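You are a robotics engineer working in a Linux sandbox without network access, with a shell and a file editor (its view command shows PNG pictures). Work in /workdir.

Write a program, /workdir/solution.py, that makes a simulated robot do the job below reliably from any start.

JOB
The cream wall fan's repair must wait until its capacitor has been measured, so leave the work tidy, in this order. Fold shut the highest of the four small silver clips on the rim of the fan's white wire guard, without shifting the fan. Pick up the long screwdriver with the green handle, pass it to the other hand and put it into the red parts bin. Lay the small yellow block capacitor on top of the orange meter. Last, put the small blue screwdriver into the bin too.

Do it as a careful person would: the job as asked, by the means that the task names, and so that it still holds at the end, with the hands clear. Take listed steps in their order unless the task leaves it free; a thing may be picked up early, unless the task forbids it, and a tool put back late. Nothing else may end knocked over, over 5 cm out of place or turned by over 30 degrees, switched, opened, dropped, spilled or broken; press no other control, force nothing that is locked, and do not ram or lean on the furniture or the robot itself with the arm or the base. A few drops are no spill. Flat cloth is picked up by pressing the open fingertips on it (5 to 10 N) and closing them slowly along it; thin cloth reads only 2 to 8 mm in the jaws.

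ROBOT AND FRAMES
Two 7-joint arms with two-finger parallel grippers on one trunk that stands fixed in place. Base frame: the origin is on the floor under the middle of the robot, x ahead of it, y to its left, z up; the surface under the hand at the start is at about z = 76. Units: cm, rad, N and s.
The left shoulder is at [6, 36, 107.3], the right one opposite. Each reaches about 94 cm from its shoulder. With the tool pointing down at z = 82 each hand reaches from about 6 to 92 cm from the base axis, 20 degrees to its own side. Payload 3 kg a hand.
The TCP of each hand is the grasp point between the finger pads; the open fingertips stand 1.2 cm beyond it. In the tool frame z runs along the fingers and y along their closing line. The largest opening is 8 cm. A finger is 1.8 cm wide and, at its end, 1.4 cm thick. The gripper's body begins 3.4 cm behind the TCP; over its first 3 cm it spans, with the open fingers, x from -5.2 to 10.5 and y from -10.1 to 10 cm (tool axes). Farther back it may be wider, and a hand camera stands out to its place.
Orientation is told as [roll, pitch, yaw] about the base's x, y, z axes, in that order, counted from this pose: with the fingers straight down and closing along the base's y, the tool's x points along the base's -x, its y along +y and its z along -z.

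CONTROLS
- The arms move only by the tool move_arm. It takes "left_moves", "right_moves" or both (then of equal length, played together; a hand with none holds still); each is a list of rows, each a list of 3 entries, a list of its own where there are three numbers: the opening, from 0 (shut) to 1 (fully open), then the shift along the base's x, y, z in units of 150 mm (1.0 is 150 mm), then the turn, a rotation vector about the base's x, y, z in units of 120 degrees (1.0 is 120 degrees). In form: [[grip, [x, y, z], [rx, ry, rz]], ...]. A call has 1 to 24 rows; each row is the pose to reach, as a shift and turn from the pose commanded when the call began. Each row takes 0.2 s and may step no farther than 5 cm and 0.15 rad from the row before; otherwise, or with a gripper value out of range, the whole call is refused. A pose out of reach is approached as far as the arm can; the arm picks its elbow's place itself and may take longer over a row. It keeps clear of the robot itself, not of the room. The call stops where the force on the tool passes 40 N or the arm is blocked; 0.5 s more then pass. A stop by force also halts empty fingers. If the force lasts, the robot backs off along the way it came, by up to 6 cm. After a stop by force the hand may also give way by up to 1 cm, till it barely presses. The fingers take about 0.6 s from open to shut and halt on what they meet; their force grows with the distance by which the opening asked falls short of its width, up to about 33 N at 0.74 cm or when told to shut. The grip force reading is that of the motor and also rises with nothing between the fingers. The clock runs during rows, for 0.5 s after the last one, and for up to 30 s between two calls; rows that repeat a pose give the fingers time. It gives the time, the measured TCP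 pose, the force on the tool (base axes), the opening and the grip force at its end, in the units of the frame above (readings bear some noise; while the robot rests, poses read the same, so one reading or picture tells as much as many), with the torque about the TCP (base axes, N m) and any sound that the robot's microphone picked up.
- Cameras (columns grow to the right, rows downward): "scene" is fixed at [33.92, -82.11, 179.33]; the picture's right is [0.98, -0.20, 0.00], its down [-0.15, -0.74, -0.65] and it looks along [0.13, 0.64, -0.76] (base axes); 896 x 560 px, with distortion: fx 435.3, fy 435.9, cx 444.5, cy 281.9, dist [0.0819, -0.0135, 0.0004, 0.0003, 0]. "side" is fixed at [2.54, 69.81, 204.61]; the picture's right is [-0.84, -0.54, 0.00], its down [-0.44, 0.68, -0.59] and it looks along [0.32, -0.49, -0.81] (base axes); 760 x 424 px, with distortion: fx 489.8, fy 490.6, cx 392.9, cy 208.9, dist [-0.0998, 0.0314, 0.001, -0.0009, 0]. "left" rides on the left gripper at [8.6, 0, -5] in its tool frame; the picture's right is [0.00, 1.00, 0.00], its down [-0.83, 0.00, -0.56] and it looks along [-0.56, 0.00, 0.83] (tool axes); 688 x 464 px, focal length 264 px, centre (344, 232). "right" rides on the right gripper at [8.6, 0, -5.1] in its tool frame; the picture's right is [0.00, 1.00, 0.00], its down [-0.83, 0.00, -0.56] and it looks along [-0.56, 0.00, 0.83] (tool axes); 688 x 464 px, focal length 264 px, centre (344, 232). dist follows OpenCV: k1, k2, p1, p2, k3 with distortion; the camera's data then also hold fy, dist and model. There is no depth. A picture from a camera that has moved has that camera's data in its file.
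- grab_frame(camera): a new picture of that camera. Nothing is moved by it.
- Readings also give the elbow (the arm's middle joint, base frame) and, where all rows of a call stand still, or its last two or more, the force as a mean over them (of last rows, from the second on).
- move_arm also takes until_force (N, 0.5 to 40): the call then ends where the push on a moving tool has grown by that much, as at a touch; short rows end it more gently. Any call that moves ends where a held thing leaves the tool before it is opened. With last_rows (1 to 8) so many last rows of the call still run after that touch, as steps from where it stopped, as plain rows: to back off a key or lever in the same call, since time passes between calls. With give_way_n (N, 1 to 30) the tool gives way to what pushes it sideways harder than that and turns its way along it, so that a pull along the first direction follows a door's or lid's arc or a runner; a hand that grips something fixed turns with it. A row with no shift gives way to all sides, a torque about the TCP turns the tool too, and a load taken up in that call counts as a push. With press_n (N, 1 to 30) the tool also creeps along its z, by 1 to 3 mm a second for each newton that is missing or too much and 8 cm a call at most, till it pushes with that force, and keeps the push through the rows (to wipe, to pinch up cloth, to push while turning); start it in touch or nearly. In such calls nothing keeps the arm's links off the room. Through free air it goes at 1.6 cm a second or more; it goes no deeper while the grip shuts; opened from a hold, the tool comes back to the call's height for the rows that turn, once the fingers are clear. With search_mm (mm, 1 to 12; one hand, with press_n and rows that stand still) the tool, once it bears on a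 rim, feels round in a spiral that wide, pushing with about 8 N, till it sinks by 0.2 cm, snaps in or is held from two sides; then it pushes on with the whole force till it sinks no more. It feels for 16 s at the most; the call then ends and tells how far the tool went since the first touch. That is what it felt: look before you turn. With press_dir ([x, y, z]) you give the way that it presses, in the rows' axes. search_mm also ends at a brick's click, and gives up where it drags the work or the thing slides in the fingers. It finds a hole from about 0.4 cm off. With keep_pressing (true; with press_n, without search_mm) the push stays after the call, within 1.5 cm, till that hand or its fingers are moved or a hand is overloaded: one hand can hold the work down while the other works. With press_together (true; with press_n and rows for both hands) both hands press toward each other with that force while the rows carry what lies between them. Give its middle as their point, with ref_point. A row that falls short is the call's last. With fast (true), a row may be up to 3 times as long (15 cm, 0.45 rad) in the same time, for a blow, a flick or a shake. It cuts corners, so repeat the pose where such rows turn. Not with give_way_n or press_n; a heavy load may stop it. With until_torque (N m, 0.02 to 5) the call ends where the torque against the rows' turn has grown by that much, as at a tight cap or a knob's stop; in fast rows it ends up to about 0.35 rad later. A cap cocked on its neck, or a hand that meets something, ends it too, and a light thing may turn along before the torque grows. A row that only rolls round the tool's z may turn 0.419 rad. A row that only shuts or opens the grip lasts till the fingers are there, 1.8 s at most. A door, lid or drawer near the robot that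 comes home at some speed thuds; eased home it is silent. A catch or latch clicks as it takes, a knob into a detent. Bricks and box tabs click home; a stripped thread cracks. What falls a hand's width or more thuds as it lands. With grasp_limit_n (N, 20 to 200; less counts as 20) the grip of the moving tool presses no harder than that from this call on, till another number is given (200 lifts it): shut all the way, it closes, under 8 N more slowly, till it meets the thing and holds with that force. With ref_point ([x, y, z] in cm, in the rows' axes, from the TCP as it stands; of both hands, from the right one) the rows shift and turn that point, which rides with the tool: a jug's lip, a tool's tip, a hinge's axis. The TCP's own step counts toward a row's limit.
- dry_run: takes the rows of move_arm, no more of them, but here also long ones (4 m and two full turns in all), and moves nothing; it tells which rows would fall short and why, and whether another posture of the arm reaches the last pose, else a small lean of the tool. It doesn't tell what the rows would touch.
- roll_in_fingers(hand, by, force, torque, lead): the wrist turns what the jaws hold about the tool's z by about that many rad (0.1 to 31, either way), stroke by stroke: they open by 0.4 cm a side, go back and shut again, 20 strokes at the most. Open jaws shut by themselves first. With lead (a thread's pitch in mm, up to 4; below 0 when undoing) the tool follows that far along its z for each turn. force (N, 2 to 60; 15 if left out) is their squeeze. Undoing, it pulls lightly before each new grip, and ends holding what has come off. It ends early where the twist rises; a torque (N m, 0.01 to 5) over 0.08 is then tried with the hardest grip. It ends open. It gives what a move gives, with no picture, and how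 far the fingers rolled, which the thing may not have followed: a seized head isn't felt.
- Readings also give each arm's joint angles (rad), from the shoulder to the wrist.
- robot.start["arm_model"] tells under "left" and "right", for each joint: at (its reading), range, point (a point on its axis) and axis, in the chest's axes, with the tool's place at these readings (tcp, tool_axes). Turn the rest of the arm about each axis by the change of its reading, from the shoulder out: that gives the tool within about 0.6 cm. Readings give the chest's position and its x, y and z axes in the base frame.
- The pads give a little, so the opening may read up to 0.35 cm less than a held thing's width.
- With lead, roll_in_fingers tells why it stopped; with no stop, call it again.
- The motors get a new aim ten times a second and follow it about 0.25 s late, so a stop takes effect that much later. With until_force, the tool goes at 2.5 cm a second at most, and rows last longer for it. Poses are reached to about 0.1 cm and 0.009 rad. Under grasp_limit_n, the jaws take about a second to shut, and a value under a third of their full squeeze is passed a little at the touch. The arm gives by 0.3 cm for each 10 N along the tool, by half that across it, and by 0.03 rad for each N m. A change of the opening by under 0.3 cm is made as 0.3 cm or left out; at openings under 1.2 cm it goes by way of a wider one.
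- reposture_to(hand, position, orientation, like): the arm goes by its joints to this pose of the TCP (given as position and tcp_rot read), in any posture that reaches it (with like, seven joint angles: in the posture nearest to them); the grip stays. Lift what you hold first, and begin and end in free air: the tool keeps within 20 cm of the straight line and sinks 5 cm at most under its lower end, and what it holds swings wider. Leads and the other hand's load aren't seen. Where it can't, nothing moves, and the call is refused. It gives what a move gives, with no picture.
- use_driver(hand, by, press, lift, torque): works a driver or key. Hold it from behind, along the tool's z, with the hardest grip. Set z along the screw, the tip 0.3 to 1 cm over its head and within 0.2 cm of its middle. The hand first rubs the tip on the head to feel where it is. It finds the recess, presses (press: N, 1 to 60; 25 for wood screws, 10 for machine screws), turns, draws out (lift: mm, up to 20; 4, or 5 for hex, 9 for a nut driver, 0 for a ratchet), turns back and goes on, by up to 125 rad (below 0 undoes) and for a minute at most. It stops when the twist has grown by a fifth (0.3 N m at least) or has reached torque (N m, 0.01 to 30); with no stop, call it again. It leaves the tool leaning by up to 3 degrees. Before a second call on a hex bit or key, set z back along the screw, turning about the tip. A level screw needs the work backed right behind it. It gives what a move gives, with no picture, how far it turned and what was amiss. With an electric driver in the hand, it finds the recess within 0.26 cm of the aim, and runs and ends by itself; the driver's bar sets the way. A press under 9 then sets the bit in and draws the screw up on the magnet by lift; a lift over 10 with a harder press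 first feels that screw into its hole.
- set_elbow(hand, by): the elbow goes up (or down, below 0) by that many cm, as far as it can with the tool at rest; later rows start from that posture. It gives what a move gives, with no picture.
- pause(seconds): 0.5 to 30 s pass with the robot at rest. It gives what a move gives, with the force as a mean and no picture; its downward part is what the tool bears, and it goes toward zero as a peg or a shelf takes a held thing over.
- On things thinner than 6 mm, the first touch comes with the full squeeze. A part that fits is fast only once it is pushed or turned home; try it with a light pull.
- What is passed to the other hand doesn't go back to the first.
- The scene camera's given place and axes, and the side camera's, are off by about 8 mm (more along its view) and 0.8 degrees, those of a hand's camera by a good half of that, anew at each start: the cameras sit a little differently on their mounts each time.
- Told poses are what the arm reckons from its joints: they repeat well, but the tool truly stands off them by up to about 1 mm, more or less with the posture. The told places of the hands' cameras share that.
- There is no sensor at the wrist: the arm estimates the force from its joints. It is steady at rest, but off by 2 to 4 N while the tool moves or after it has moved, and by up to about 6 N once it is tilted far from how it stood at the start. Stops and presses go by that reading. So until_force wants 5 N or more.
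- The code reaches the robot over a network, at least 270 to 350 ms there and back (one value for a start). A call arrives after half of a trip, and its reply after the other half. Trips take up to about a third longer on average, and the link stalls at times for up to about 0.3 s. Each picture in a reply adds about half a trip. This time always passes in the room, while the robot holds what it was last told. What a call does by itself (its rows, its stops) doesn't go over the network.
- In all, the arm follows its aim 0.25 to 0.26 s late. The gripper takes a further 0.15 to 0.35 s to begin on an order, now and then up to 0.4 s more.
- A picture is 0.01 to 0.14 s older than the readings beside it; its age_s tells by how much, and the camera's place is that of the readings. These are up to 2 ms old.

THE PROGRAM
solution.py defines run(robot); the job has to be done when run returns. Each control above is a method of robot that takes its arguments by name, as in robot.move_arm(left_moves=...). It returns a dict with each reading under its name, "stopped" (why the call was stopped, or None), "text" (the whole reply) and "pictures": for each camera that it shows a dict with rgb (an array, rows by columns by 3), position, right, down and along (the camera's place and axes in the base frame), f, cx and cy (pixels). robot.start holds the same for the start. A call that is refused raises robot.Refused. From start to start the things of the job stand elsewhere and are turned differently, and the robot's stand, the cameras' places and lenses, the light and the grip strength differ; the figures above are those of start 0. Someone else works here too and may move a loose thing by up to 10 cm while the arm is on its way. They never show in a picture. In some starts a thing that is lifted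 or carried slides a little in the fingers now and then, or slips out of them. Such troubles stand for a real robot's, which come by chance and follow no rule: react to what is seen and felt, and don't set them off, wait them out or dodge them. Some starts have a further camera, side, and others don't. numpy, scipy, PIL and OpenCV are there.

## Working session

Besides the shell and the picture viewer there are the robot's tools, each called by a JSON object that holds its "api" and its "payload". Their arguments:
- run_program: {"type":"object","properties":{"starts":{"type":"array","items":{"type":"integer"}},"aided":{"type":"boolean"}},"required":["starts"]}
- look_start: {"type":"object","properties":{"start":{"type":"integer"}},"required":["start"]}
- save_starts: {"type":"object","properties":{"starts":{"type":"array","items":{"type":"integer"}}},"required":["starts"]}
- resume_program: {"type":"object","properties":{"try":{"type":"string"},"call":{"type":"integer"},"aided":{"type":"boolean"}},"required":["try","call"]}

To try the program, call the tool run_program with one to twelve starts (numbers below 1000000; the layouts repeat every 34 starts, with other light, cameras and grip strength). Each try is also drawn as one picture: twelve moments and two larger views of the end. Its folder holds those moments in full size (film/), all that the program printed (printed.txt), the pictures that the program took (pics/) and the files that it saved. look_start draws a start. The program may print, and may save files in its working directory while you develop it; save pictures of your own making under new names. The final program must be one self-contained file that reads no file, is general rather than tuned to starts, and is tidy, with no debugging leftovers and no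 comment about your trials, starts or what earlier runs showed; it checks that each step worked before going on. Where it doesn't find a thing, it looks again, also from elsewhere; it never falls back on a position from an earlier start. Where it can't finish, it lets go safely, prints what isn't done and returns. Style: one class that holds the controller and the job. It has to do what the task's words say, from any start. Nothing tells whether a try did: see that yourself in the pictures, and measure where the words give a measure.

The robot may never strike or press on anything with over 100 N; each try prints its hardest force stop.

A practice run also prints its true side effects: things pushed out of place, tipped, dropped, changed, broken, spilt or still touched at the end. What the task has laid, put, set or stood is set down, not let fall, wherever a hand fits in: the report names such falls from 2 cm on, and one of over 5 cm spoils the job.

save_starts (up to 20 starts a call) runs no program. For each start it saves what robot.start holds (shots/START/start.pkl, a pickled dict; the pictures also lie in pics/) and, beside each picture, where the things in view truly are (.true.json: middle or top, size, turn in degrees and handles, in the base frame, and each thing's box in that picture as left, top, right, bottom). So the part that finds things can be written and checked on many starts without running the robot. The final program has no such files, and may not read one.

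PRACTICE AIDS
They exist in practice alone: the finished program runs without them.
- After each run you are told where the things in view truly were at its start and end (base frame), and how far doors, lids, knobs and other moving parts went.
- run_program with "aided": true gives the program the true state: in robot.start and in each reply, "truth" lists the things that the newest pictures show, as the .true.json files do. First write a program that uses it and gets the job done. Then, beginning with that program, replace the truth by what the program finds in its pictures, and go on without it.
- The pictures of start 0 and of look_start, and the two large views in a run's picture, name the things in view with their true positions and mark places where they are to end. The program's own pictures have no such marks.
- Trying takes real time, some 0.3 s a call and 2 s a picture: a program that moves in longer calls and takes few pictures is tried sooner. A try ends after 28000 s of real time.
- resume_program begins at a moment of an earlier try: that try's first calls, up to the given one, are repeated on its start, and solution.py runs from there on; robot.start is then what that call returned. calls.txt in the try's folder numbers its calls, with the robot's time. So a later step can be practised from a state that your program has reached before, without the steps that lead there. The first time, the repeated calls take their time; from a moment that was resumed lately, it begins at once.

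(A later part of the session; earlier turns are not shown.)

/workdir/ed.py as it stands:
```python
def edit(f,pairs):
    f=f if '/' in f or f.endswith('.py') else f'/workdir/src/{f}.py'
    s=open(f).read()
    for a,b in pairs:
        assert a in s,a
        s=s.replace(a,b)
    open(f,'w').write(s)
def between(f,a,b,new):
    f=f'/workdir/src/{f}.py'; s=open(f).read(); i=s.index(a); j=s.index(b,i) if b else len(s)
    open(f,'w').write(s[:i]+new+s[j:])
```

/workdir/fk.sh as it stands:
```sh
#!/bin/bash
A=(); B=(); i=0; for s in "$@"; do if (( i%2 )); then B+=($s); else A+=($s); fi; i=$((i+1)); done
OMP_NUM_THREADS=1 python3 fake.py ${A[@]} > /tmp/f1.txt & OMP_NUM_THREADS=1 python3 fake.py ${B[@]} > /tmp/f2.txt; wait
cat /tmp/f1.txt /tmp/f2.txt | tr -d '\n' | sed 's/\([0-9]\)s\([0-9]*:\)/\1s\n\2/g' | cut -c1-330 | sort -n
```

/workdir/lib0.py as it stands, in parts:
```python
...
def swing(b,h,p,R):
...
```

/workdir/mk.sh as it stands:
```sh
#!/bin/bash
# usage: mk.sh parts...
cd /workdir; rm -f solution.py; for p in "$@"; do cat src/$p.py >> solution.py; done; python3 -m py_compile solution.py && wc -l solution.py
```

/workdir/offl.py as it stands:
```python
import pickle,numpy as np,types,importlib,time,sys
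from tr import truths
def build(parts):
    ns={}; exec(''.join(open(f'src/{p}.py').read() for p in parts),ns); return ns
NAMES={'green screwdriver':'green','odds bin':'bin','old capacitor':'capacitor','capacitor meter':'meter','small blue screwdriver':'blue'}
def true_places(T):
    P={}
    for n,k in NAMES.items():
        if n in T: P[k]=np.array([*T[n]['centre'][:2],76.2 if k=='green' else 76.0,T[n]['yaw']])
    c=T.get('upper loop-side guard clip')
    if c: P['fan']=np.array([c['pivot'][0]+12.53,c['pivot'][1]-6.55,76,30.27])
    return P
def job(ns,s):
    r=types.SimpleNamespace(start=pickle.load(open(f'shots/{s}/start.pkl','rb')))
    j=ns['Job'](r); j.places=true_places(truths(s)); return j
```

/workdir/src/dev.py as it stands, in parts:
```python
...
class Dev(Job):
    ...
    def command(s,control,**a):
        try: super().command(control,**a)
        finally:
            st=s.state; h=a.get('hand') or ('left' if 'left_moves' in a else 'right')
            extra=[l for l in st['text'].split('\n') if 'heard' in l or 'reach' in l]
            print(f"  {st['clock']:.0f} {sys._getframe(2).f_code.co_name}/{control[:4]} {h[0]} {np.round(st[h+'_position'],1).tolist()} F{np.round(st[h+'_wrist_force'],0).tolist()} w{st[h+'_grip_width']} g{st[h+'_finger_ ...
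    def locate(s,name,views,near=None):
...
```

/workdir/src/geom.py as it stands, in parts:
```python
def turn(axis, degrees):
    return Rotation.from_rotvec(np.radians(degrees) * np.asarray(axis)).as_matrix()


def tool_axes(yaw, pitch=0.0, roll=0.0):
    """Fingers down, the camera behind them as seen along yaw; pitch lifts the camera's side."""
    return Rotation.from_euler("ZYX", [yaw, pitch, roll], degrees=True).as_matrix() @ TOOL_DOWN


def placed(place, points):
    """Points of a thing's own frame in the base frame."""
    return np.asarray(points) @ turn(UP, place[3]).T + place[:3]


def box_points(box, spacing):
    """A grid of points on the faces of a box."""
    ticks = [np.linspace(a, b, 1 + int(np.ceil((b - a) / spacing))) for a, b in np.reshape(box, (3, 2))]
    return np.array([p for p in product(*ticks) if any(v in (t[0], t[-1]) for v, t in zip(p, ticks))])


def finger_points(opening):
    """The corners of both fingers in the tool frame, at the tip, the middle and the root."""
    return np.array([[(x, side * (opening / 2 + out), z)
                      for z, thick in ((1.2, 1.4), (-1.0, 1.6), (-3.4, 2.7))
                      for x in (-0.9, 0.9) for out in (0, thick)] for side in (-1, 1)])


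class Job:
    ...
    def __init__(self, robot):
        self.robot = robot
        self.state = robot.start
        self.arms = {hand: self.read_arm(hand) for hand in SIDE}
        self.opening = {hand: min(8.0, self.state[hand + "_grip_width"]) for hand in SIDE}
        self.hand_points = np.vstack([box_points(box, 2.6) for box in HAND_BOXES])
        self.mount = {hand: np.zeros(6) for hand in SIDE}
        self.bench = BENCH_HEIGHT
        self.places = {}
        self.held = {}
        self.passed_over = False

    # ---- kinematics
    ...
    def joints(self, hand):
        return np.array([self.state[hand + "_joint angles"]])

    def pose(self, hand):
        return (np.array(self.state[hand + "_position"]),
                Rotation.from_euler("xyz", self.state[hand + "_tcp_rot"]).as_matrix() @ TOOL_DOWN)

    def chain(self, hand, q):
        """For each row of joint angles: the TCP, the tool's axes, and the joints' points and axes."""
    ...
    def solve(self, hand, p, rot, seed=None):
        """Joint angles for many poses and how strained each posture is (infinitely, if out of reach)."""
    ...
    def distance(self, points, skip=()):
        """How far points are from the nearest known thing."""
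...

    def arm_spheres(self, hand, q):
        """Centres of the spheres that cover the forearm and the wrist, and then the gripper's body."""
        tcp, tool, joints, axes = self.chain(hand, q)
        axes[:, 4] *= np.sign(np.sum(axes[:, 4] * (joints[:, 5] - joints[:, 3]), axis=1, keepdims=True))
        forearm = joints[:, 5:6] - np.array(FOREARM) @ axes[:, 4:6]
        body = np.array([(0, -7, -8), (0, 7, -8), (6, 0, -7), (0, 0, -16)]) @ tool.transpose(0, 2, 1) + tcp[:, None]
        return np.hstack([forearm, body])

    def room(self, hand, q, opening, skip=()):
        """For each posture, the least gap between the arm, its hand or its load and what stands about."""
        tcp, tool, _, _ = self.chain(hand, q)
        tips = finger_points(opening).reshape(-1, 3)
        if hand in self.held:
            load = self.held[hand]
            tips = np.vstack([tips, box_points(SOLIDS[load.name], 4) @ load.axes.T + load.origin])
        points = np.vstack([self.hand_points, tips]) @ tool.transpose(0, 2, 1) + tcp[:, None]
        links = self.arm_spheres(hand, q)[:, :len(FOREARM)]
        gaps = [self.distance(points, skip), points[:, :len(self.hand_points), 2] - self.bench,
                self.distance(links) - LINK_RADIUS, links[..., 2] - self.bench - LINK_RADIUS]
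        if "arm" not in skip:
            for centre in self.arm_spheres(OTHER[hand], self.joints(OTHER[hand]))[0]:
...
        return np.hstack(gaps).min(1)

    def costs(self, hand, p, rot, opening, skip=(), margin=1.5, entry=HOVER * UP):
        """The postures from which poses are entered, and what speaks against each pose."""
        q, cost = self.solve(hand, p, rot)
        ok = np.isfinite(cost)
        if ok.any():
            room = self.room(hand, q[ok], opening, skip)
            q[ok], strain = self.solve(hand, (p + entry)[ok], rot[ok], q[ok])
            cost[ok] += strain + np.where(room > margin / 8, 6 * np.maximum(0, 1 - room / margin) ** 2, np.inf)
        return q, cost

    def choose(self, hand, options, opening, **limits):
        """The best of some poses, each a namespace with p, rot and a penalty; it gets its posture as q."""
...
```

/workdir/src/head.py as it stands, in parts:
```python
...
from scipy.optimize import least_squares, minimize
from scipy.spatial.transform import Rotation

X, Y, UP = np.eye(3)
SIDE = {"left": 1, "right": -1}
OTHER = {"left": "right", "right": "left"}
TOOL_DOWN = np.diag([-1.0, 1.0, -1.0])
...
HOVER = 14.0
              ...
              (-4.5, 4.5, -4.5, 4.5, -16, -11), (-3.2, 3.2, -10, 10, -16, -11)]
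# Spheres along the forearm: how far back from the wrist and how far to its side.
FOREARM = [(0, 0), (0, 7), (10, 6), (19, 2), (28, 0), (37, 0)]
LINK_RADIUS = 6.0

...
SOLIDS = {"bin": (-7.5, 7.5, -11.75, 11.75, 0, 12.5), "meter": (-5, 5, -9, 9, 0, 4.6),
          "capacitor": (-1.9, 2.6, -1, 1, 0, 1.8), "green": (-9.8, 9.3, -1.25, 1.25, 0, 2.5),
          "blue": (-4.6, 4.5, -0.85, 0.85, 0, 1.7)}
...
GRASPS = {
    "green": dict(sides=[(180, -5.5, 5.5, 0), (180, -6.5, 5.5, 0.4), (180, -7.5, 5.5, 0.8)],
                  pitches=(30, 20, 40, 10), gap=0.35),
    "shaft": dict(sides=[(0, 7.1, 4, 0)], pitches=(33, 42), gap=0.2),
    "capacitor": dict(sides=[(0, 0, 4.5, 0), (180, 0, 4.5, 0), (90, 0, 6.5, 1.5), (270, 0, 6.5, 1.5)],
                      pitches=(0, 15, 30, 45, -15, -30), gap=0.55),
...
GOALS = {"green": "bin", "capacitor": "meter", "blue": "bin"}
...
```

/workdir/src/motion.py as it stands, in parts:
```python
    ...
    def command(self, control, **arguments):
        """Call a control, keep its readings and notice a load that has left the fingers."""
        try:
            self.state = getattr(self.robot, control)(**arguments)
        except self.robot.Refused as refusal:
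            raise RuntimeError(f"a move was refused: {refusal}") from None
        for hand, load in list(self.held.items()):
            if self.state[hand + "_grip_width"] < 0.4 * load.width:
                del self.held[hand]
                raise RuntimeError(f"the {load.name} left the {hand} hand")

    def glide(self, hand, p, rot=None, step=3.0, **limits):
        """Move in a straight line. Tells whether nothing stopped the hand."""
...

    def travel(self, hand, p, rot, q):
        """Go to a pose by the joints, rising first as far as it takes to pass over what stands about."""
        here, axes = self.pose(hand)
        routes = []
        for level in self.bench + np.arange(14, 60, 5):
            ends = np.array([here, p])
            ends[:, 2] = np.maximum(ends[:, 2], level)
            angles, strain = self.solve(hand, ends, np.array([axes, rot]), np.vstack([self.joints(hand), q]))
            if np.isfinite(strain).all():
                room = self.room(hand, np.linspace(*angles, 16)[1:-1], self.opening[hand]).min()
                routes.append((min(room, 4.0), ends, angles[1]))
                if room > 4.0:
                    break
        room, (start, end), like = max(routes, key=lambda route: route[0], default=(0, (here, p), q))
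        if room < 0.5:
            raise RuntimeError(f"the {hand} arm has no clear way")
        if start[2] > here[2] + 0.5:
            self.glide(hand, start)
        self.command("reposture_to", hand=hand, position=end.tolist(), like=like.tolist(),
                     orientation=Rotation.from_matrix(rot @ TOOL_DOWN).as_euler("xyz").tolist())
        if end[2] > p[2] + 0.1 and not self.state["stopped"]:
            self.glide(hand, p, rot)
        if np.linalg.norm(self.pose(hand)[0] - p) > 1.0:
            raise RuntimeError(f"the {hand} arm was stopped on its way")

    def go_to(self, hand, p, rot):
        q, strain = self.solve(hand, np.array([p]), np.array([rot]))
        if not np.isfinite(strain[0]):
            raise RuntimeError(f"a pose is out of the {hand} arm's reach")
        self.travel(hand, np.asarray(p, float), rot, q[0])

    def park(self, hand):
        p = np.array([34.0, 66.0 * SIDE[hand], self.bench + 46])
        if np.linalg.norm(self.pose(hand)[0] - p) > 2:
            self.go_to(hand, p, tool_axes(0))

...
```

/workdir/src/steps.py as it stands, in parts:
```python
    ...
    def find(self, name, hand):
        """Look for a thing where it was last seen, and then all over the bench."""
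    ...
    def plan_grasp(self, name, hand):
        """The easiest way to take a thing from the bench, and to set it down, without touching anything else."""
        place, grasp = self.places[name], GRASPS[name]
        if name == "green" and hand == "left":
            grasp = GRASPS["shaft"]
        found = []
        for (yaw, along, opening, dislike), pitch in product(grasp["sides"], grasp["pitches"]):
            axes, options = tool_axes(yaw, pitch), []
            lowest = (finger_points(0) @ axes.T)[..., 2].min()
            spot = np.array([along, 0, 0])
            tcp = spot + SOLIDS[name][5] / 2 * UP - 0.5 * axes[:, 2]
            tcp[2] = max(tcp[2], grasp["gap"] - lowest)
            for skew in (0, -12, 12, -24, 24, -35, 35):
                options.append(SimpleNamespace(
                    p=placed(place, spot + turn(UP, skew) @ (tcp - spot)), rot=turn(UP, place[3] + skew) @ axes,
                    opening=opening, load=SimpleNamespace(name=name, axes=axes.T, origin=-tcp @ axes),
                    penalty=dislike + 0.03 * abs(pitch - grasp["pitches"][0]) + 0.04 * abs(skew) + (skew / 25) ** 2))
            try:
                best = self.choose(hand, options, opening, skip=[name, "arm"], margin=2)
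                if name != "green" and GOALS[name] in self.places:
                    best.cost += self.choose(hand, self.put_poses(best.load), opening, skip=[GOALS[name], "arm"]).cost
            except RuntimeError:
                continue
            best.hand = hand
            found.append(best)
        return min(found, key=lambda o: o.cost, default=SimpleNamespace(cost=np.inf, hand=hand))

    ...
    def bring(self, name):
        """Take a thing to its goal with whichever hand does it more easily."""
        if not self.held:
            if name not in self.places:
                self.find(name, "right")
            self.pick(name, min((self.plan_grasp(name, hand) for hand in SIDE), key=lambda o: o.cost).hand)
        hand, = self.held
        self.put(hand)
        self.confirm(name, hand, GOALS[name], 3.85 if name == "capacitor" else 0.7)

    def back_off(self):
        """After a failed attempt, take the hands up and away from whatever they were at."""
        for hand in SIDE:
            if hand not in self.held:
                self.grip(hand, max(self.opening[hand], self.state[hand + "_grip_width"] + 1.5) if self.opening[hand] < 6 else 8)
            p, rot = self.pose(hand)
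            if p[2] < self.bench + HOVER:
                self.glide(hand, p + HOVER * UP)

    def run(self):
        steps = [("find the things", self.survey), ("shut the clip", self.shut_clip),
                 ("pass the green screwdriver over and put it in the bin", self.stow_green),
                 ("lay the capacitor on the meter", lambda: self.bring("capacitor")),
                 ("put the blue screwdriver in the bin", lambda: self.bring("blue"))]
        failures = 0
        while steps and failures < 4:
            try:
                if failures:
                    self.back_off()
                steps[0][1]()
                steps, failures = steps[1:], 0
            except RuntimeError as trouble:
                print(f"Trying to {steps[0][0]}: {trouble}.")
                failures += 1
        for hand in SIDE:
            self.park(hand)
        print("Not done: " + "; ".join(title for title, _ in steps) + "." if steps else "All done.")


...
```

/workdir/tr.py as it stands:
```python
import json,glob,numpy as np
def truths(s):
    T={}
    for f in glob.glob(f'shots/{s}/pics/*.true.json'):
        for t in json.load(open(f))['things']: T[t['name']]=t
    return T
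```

View /workdir/runs/009_start0/film.png

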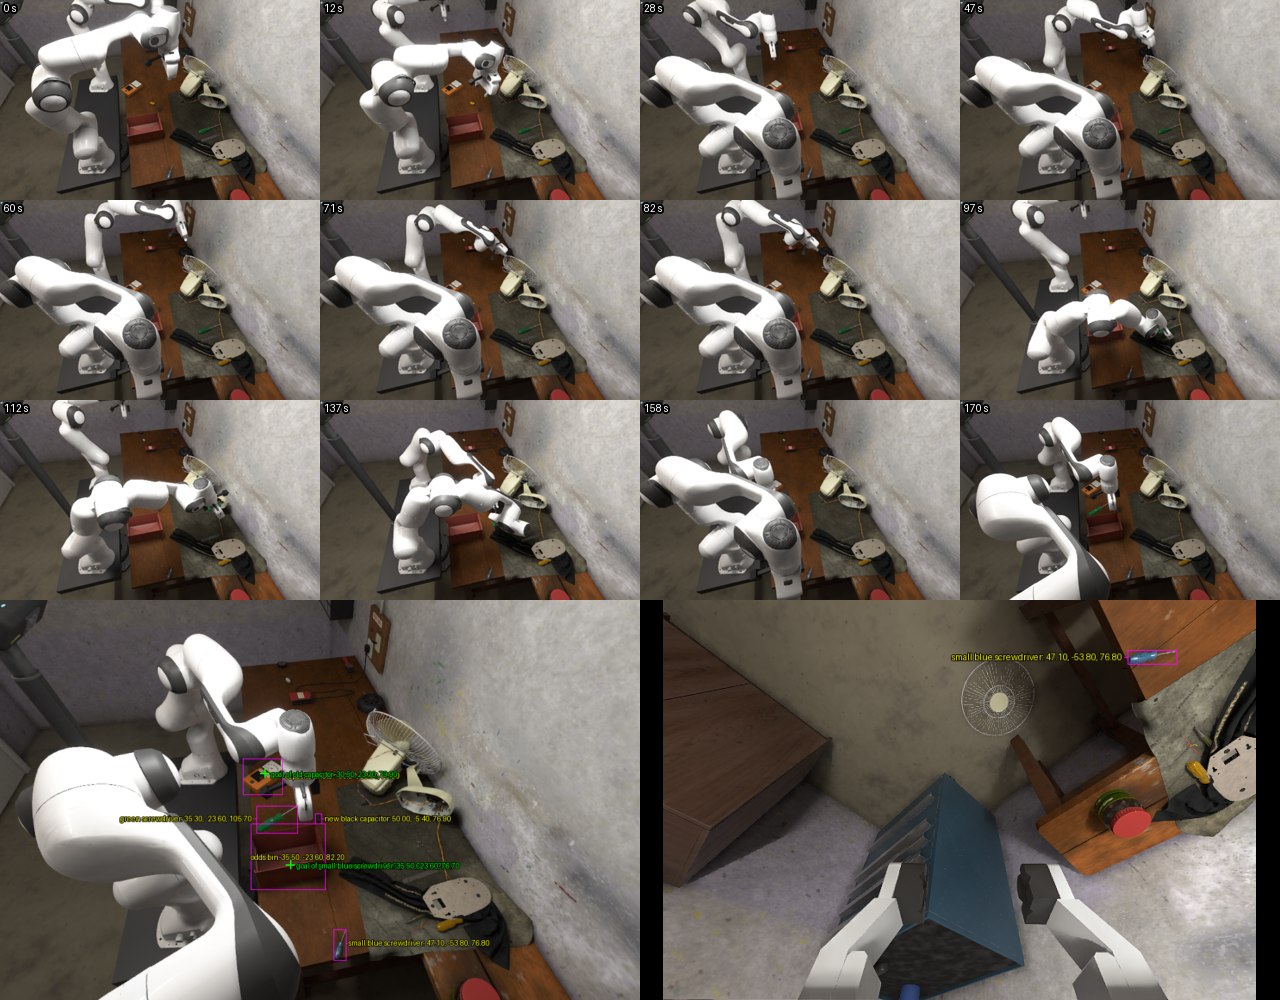

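```bash
cd /workdir; python3 - <<'EOF'
from offl import *
ns=build(['head','geom','motion','steps']); globals().update(ns)
j=job(ns,0)
t=j.chain('left',np.linspace([0.8,0.3,0,1.8,1.2,0.3,0.6],[1.18,0.27,0.02,1.64,0,1.24,-1.95],9))[0]; print(t.round(1))
from ed import *
edit('geom',[('''        """Centres of the spheres that cover the forearm and the wrist, and then the gripper's body."""''',
'''        """Centres of the spheres that cover the forearm and wrist, then the gripper, upper arm and base."""'''),
('''        return np.hstack([forearm, body])
''','''        upper = np.linspace(joints[:, 1], joints[:, 3], 4, axis=1)
        base = joints[:, 1:2] + list(product((-7, 7), (-7, 7), (0, -12, -24)))
        return np.hstack([forearm, body, upper, base])
'''),
('''            cost[ok] += strain + np.where(room > margin / 8, 6 * np.maximum(0, 1 - room / margin) ** 2, np.inf)
''','''            cost[ok] += strain + np.where(room > margin / 8, 6 * np.maximum(0, 1 - room / margin) ** 2, np.inf)
        for posture in self.refused[hand]:
            cost[np.abs(q - posture).max(1) < 0.25] += 10
'''),
('''        self.held = {}
''','''        self.held = {}
        self.refused = {hand: [] for hand in SIDE}
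'''),
('''            for centre in self.arm_spheres(OTHER[hand], self.joints(OTHER[hand]))[0]:
                gaps += [np.linalg.norm(points[:, ::3] - centre, axis=-1) - LINK_RADIUS,
                         np.linalg.norm(links - centre, axis=-1) - 2 * LINK_RADIUS]
''','''            other = cKDTree(self.arm_spheres(OTHER[hand], self.joints(OTHER[hand]))[0])
            gaps += [other.query(points[:, ::3])[0] - LINK_RADIUS - 2, other.query(links)[0] - 2 * LINK_RADIUS - 2]
'''),
])
edit('head',[('from scipy.spatial.transform','from scipy.spatial import cKDTree\nfrom scipy.spatial.transform')])
between('motion','    def travel(','    def go_to(','''    def swing(self, hand, p, rot, q, splits=2):
        """Move by the joints. A swing that is refused is tried again in two halves."""
        try:
            self.command("reposture_to", hand=hand, position=p.tolist(), like=q.tolist(),
                         orientation=Rotation.from_matrix(rot @ TOOL_DOWN).as_euler("xyz").tolist())
        except self.robot.Refused:
            if not splits:
                return False
            half = (self.joints(hand) + q) / 2
            (half_p,), (half_rot,), _, _ = self.chain(hand, half)
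            return (self.swing(hand, half_p, half_rot, half[0], splits - 1)
                    and self.swing(hand, p, rot, q, splits - 1))
        return not self.state["stopped"]

    def travel(self, hand, p, rot, q):
        """Go to a pose by the joints, rising first as far as it takes to pass over what stands about."""
        here, axes = self.pose(hand)
        routes = []
        for level in self.bench + np.arange(14, 60, 5):
            ends = np.array([here, p])
            ends[:, 2] = np.maximum(ends[:, 2], level)
            angles, strain = self.solve(hand, ends, np.array([axes, rot]), np.vstack([self.joints(hand), q]))
            if np.isfinite(strain).all():
                room = self.room(hand, np.linspace(*angles, 16)[1:-1], self.opening[hand]).min()
                routes.append((round(min(room, 4.0)), ends, angles[1]))
                if room > 3.5:
                    break
        room, (start, end), like = max(routes, key=lambda route: route[0], default=(0, (here, p), q))
        if room > 0:
            if start[2] > here[2] + 0.5:
                self.glide(hand, start)
            if self.swing(hand, end, rot, like) and end[2] > p[2] + 0.1:
                self.glide(hand, p, rot)
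        if np.linalg.norm(self.pose(hand)[0] - p) > 1.0 or np.abs(self.pose(hand)[1] - rot).max() > 0.1:
            self.refused[hand].append(q)
            raise RuntimeError(f"the {hand} arm found no way")

''')
edit('motion',[('''        try:
            self.state = getattr(self.robot, control)(**arguments)
        except self.robot.Refused as refusal:
            raise RuntimeError(f"a move was refused: {refusal}") from None
''','''        self.state = getattr(self.robot, control)(**arguments)
'''),
('[34.0, 66.0 * SIDE[hand], self.bench + 46]','[30.0, 78.0 * SIDE[hand], self.bench + 48]'),
('self.go_to(hand, p, tool_axes(0))','self.go_to(hand, p, tool_axes(0))')])
edit('steps',[('except RuntimeError as trouble','except (RuntimeError, self.robot.Refused) as trouble'),
('skip=[name, "arm"], margin=2)','skip=[name], margin=2)'),('skip=[GOALS[name], "arm"]).cost','skip=[GOALS[name]]).cost'),
('3.85','3.6'),
('''            if name not in self.places:
                self.find(name, "right")
''','''            for hand in SIDE:
                self.park(hand)
            if name not in self.places:
                self.find(name, "right")
'''),
('+ 0.04 * abs(skew) + (skew / 25) ** 2))','''+ 0.04 * abs(skew) + (skew / 25) ** 2
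                    + 0.05 * max(0, -10 - SIDE[hand] * place[1])))'''),
])
edit('dev',[("""sys._getframe(2).f_code.co_name}/{control[:4]}""","""sys._getframe(2).f_code.co_name}/{control[:1]}"""),
("""st['stopped'] or '',*extra""","""(st['stopped'] or '')[:60],*extra""")])
EOF
./fk.sh 0 1 15 19;  ./mk.sh head geom motion vis0 steps dev
```

```text
[[ 59.3 -15.8 112.2]
 [ 54.8 -20.  112.7]
 [ 50.  -23.2 112.7]
 [ 45.2 -25.4 112.4]
 [ 40.7 -26.5 111.8]
 [ 36.7 -26.7 111. ]
 [ 33.5 -26.2 110.3]
 [ 30.9 -25.1 109.9]
 [ 29.2 -23.6 109.8]]
0: v0.0 v0.7 v0.6 v0.4 gre r [180.  30.] cost 0.3 | HO [ 57. -26.  87.] hd 70 | put 0.1 | cap r [0. 0.] cost 0.1 | put 0.0 | blu r [-0. 15.] cost 0.6 | put 0.4 | All done.   23.3s
1: v0.1 v0.7 v0.6 v0.3 gre r [180.  30.] cost 0.2 | HO [ 65. -18.  87.] hd 70 | put 0.1 | cap r [180.  15.] cost 0.7 | put 0.0 | blu r [ 0. 25.] cost 1.0 | put 0.0 | All done.   22.2s
15: v0.0 v0.7 v0.6 v0.4 gre r [180.  30.] cost 0.2 | HO [36. 10. 93.] hd 10 | put 0.0 | cap r [180.   0.] cost 0.1 | put 0.0 | Trying to put the blue screwdriver in the bin: the left hand can't get at the blue.Trying to put the blue screwdriver in the bin: the left hand can't get at the blue.Trying to put the blue screwdriver in
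19: v0.0 v0.7 v0.6 v0.4 gre r [180.  30.] cost 0.2 | HO [44. 29. 92.] hd -20 | put 0.0 | cap l [-78. -30.] cost 6.0 | put 0.2 | blu r [12. 15.] cost 4.6 | put 0.1 | All done.   17.3s
675 solution.py
```

```bash
cd /workdir; cat > t4.py <<'EOF'
from offl import *
ns=build(['head','geom','motion','steps']); globals().update(ns)
j=job(ns,int(sys.argv[1])); name=sys.argv[2]
j.state=dict(j.state)
for h in SIDE:
    q,c=j.solve(h,np.array([[30,78*SIDE[h],124.]]),tool_axes(0)[None]); j.state[h+'_joint angles']=q[0].tolist()
place=j.places[name]; g=GRASPS[name]
for hand in SIDE:
  out=[]
  for (yaw,along,op,dis),pitch in product(g['sides'],g['pitches']):
    axes=tool_axes(yaw,pitch); lowest=(finger_points(0)@axes.T)[...,2].min(); spot=np.array([along,0,0])
    tcp=spot+SOLIDS[name][5]/2*UP-0.5*axes[:,2]; tcp[2]=max(tcp[2],g['gap']-lowest)
    sk=(0,-12,12,-24,24,-35,35,-45,45)
    p=np.array([placed(place,spot+turn(UP,s)@(tcp-spot)) for s in sk]); R=np.array([turn(UP,place[3]+s)@axes for s in sk])
    q,c=j.solve(hand,p,R); r1=j.room(hand,q,op,[name,'arm']); r2=j.room(hand,q,op,[name,'bin']); _,c2=j.solve(hand,p+HOVER*UP,R,q)
    for k,s in enumerate(sk):
        if r1[k]>0: out.append((yaw,pitch,s,round(c[k],1),round(c2[k],1),round(r1[k],1),round(r2[k],1),q[k].round(1)))
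  print(hand)
  for o in out: print('  ',*o)
EOF
python3 t4.py 15 blue
```

```text
left
   0 5 45 0.0 0.0 0.7 -0.5 [1.2 0.7 0.  1.9 0.1 0.6 0.8]
   0 -8 24 0.0 0.0 0.2 -1.2 [ 1.3  0.7 -0.1  2.  -0.1  0.4  0.7]
   0 -8 35 0.0 0.0 1.8 0.1 [ 1.3  0.7 -0.1  2.  -0.1  0.4  0.9]
   0 -8 45 0.0 0.0 2.3 1.1 [ 1.3  0.7 -0.1  2.  -0.1  0.4  1. ]
   0 -20 24 0.1 0.0 1.0 -2.0 [ 1.3  0.7 -0.2  2.1 -0.6  0.1  1.1]
   0 -20 35 0.1 0.0 2.7 -2.0 [ 1.7  0.7 -0.4  2.1  0.   0.2  0.9]
   0 -20 45 0.1 0.1 2.7 -1.1 [ 1.7  0.7 -0.5  2.  -0.   0.3  1.1]
right
   0 5 45 0.7 inf 0.7 4.7 [ 0.9  0.2 -0.1  3.   1.1  0.1  0. ]
   0 -8 45 inf inf 0.2 4.8 [ 0.5  0.3  0.4  3.   0.9 -0.3  0.3]
   0 -20 24 0.9 inf 1.0 2.7 [ 1.3  0.4 -0.1  2.9  1.3 -0.3  0.5]
   0 -20 35 inf inf 0.1 4.5 [-1.1 -0.5  2.   3.  -0.4 -0.3  1.8]
   0 -20 45 inf inf 0.5 3.9 [-1.2 -0.6  2.   3.  -0.6 -0.5  1.7]
   180 15 35 inf inf 0.2 7.4 [-1.1  1.4  1.6  3.   1.  -0.5  2. ]
```

```bash
cd /workdir; python3 - <<'EOF'
from ed import *
between('geom','    def arm_spheres(','    def costs(','''    def arm_spheres(self, hand, q):
        """Centres of the spheres that cover the forearm with the wrist, the gripper, and the rest of the arm."""
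        tcp, tool, joints, axes = self.chain(hand, q)
        axes[:, 4] *= np.sign(np.sum(axes[:, 4] * (joints[:, 5] - joints[:, 3]), axis=1, keepdims=True))
        shoulder, across = joints[:, 1:2], 7 * axes[:, 1:2]
        upper = np.linspace(joints[:, 1], joints[:, 3], 4, axis=1)
        return (joints[:, 5:6] - np.array(FOREARM) @ axes[:, 4:6],
                np.array(GRIPPER) @ tool.transpose(0, 2, 1) + tcp[:, None],
                np.hstack([upper + across, upper - across, shoulder - np.outer((12, 24), UP)]))

    def room(self, hand, q, opening, skip=()):
        """For each posture, the least gap between the arm, its hand or its load and what stands about."""
        tcp, tool, _, _ = self.chain(hand, q)
        tips = finger_points(opening).reshape(-1, 3)
        if hand in self.held:
            load = self.held[hand]
            tips = np.vstack([tips, box_points(SOLIDS[load.name], 4) @ load.axes.T + load.origin])
        points = np.vstack([self.hand_points, tips]) @ tool.transpose(0, 2, 1) + tcp[:, None]
        forearm, gripper, _ = self.arm_spheres(hand, q)
        gaps = [self.distance(points, skip), points[:, :len(self.hand_points), 2] - self.bench,
                self.distance(forearm) - LINK_RADIUS, forearm[..., 2] - self.bench - LINK_RADIUS]
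        if "arm" not in skip:
            other = np.hstack(self.arm_spheres(OTHER[hand], self.joints(OTHER[hand])))[0]
            apart = np.linalg.norm(np.hstack([forearm, gripper])[:, :, None] - other, axis=-1)
            gaps.append(apart.min(2) - 2 * LINK_RADIUS - 0.5)
        return np.hstack(gaps).min(1)

''')
edit('head',[('from scipy.spatial import cKDTree\n',''),
('''# Spheres along the forearm: how far back from the wrist and how far to its side.
''','''# Spheres that cover the forearm (back from the wrist, to its side) and the gripper (tool frame).
'''),
('LINK_RADIUS =','GRIPPER = [(0, -7, -8), (0, 7, -8), (6, 0, -7), (0, 0, -16)]\nLINK_RADIUS =')])
EOF
python3 t4.py 15 blue; ./fk.sh 0 1 15 19;  ./mk.sh head geom motion vis0 steps dev
```

```text
left
   0 5 45 0.0 0.0 0.7 4.7 [1.2 0.7 0.  1.9 0.1 0.6 0.8]
   0 -8 24 0.0 0.0 0.2 4.6 [ 1.3  0.7 -0.1  2.  -0.1  0.4  0.7]
   0 -8 35 0.0 0.0 1.8 4.6 [ 1.3  0.7 -0.1  2.  -0.1  0.4  0.9]
   0 -8 45 0.0 0.0 2.3 4.6 [ 1.3  0.7 -0.1  2.  -0.1  0.4  1. ]
   0 -20 24 0.1 0.0 1.0 2.7 [ 1.3  0.7 -0.2  2.1 -0.6  0.1  1.1]
   0 -20 35 0.1 0.0 2.7 2.7 [ 1.7  0.7 -0.4  2.1  0.   0.2  0.9]
   0 -20 45 0.1 0.1 2.7 2.7 [ 1.7  0.7 -0.5  2.  -0.   0.3  1.1]
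right
   0 5 45 0.7 inf 0.7 4.7 [ 0.9  0.2 -0.1  3.   1.1  0.1  0. ]
   0 -8 45 inf inf 0.2 4.8 [ 0.5  0.3  0.4  3.   0.9 -0.3  0.3]
   0 -20 24 0.9 inf 1.0 2.7 [ 1.3  0.4 -0.1  2.9  1.3 -0.3  0.5]
   0 -20 35 inf inf 0.1 4.5 [-1.1 -0.5  2.   3.  -0.4 -0.3  1.8]
   0 -20 45 inf inf 0.5 3.9 [-1.2 -0.6  2.   3.  -0.6 -0.5  1.7]
   180 15 35 inf inf 0.2 7.4 [-1.1  1.4  1.6  3.   1.  -0.5  2. ]
0: v0.0 v0.7 v0.6 v0.4 gre r [180.  30.] cost 0.3 | HO [ 57. -26.  87.] hd 70 | put 0.1 | cap r [0. 0.] cost 0.1 | put 0.0 | blu r [-0. 15.] cost 0.6 | put 0.4 | All done.   23.0s
1: v0.1 v0.7 v0.6 v0.3 gre r [180.  30.] cost 0.2 | HO [ 65. -18.  87.] hd 70 | put 0.1 | cap r [180.  15.] cost 0.7 | put 0.0 | blu r [ 0. 25.] cost 1.0 | put 0.0 | All done.   22.9s
15: v0.0 v0.7 v0.6 v0.4 gre r [180.  30.] cost 0.2 | HO [36. 10. 93.] hd 10 | put 0.0 | cap r [180.   0.] cost 0.1 | put 0.0 | blu l [35. -8.] cost 4.9 | put 0.0 | All done.   21.8s
19: v0.0 v0.7 v0.6 v0.4 gre r [180.  30.] cost 0.2 | HO [44. 29. 92.] hd -20 | put 0.0 | cap l [-78. -30.] cost 6.0 | put 0.2 | blu r [12. 15.] cost 4.6 | put 0.1 | All done.   18.0s
676 solution.py
```

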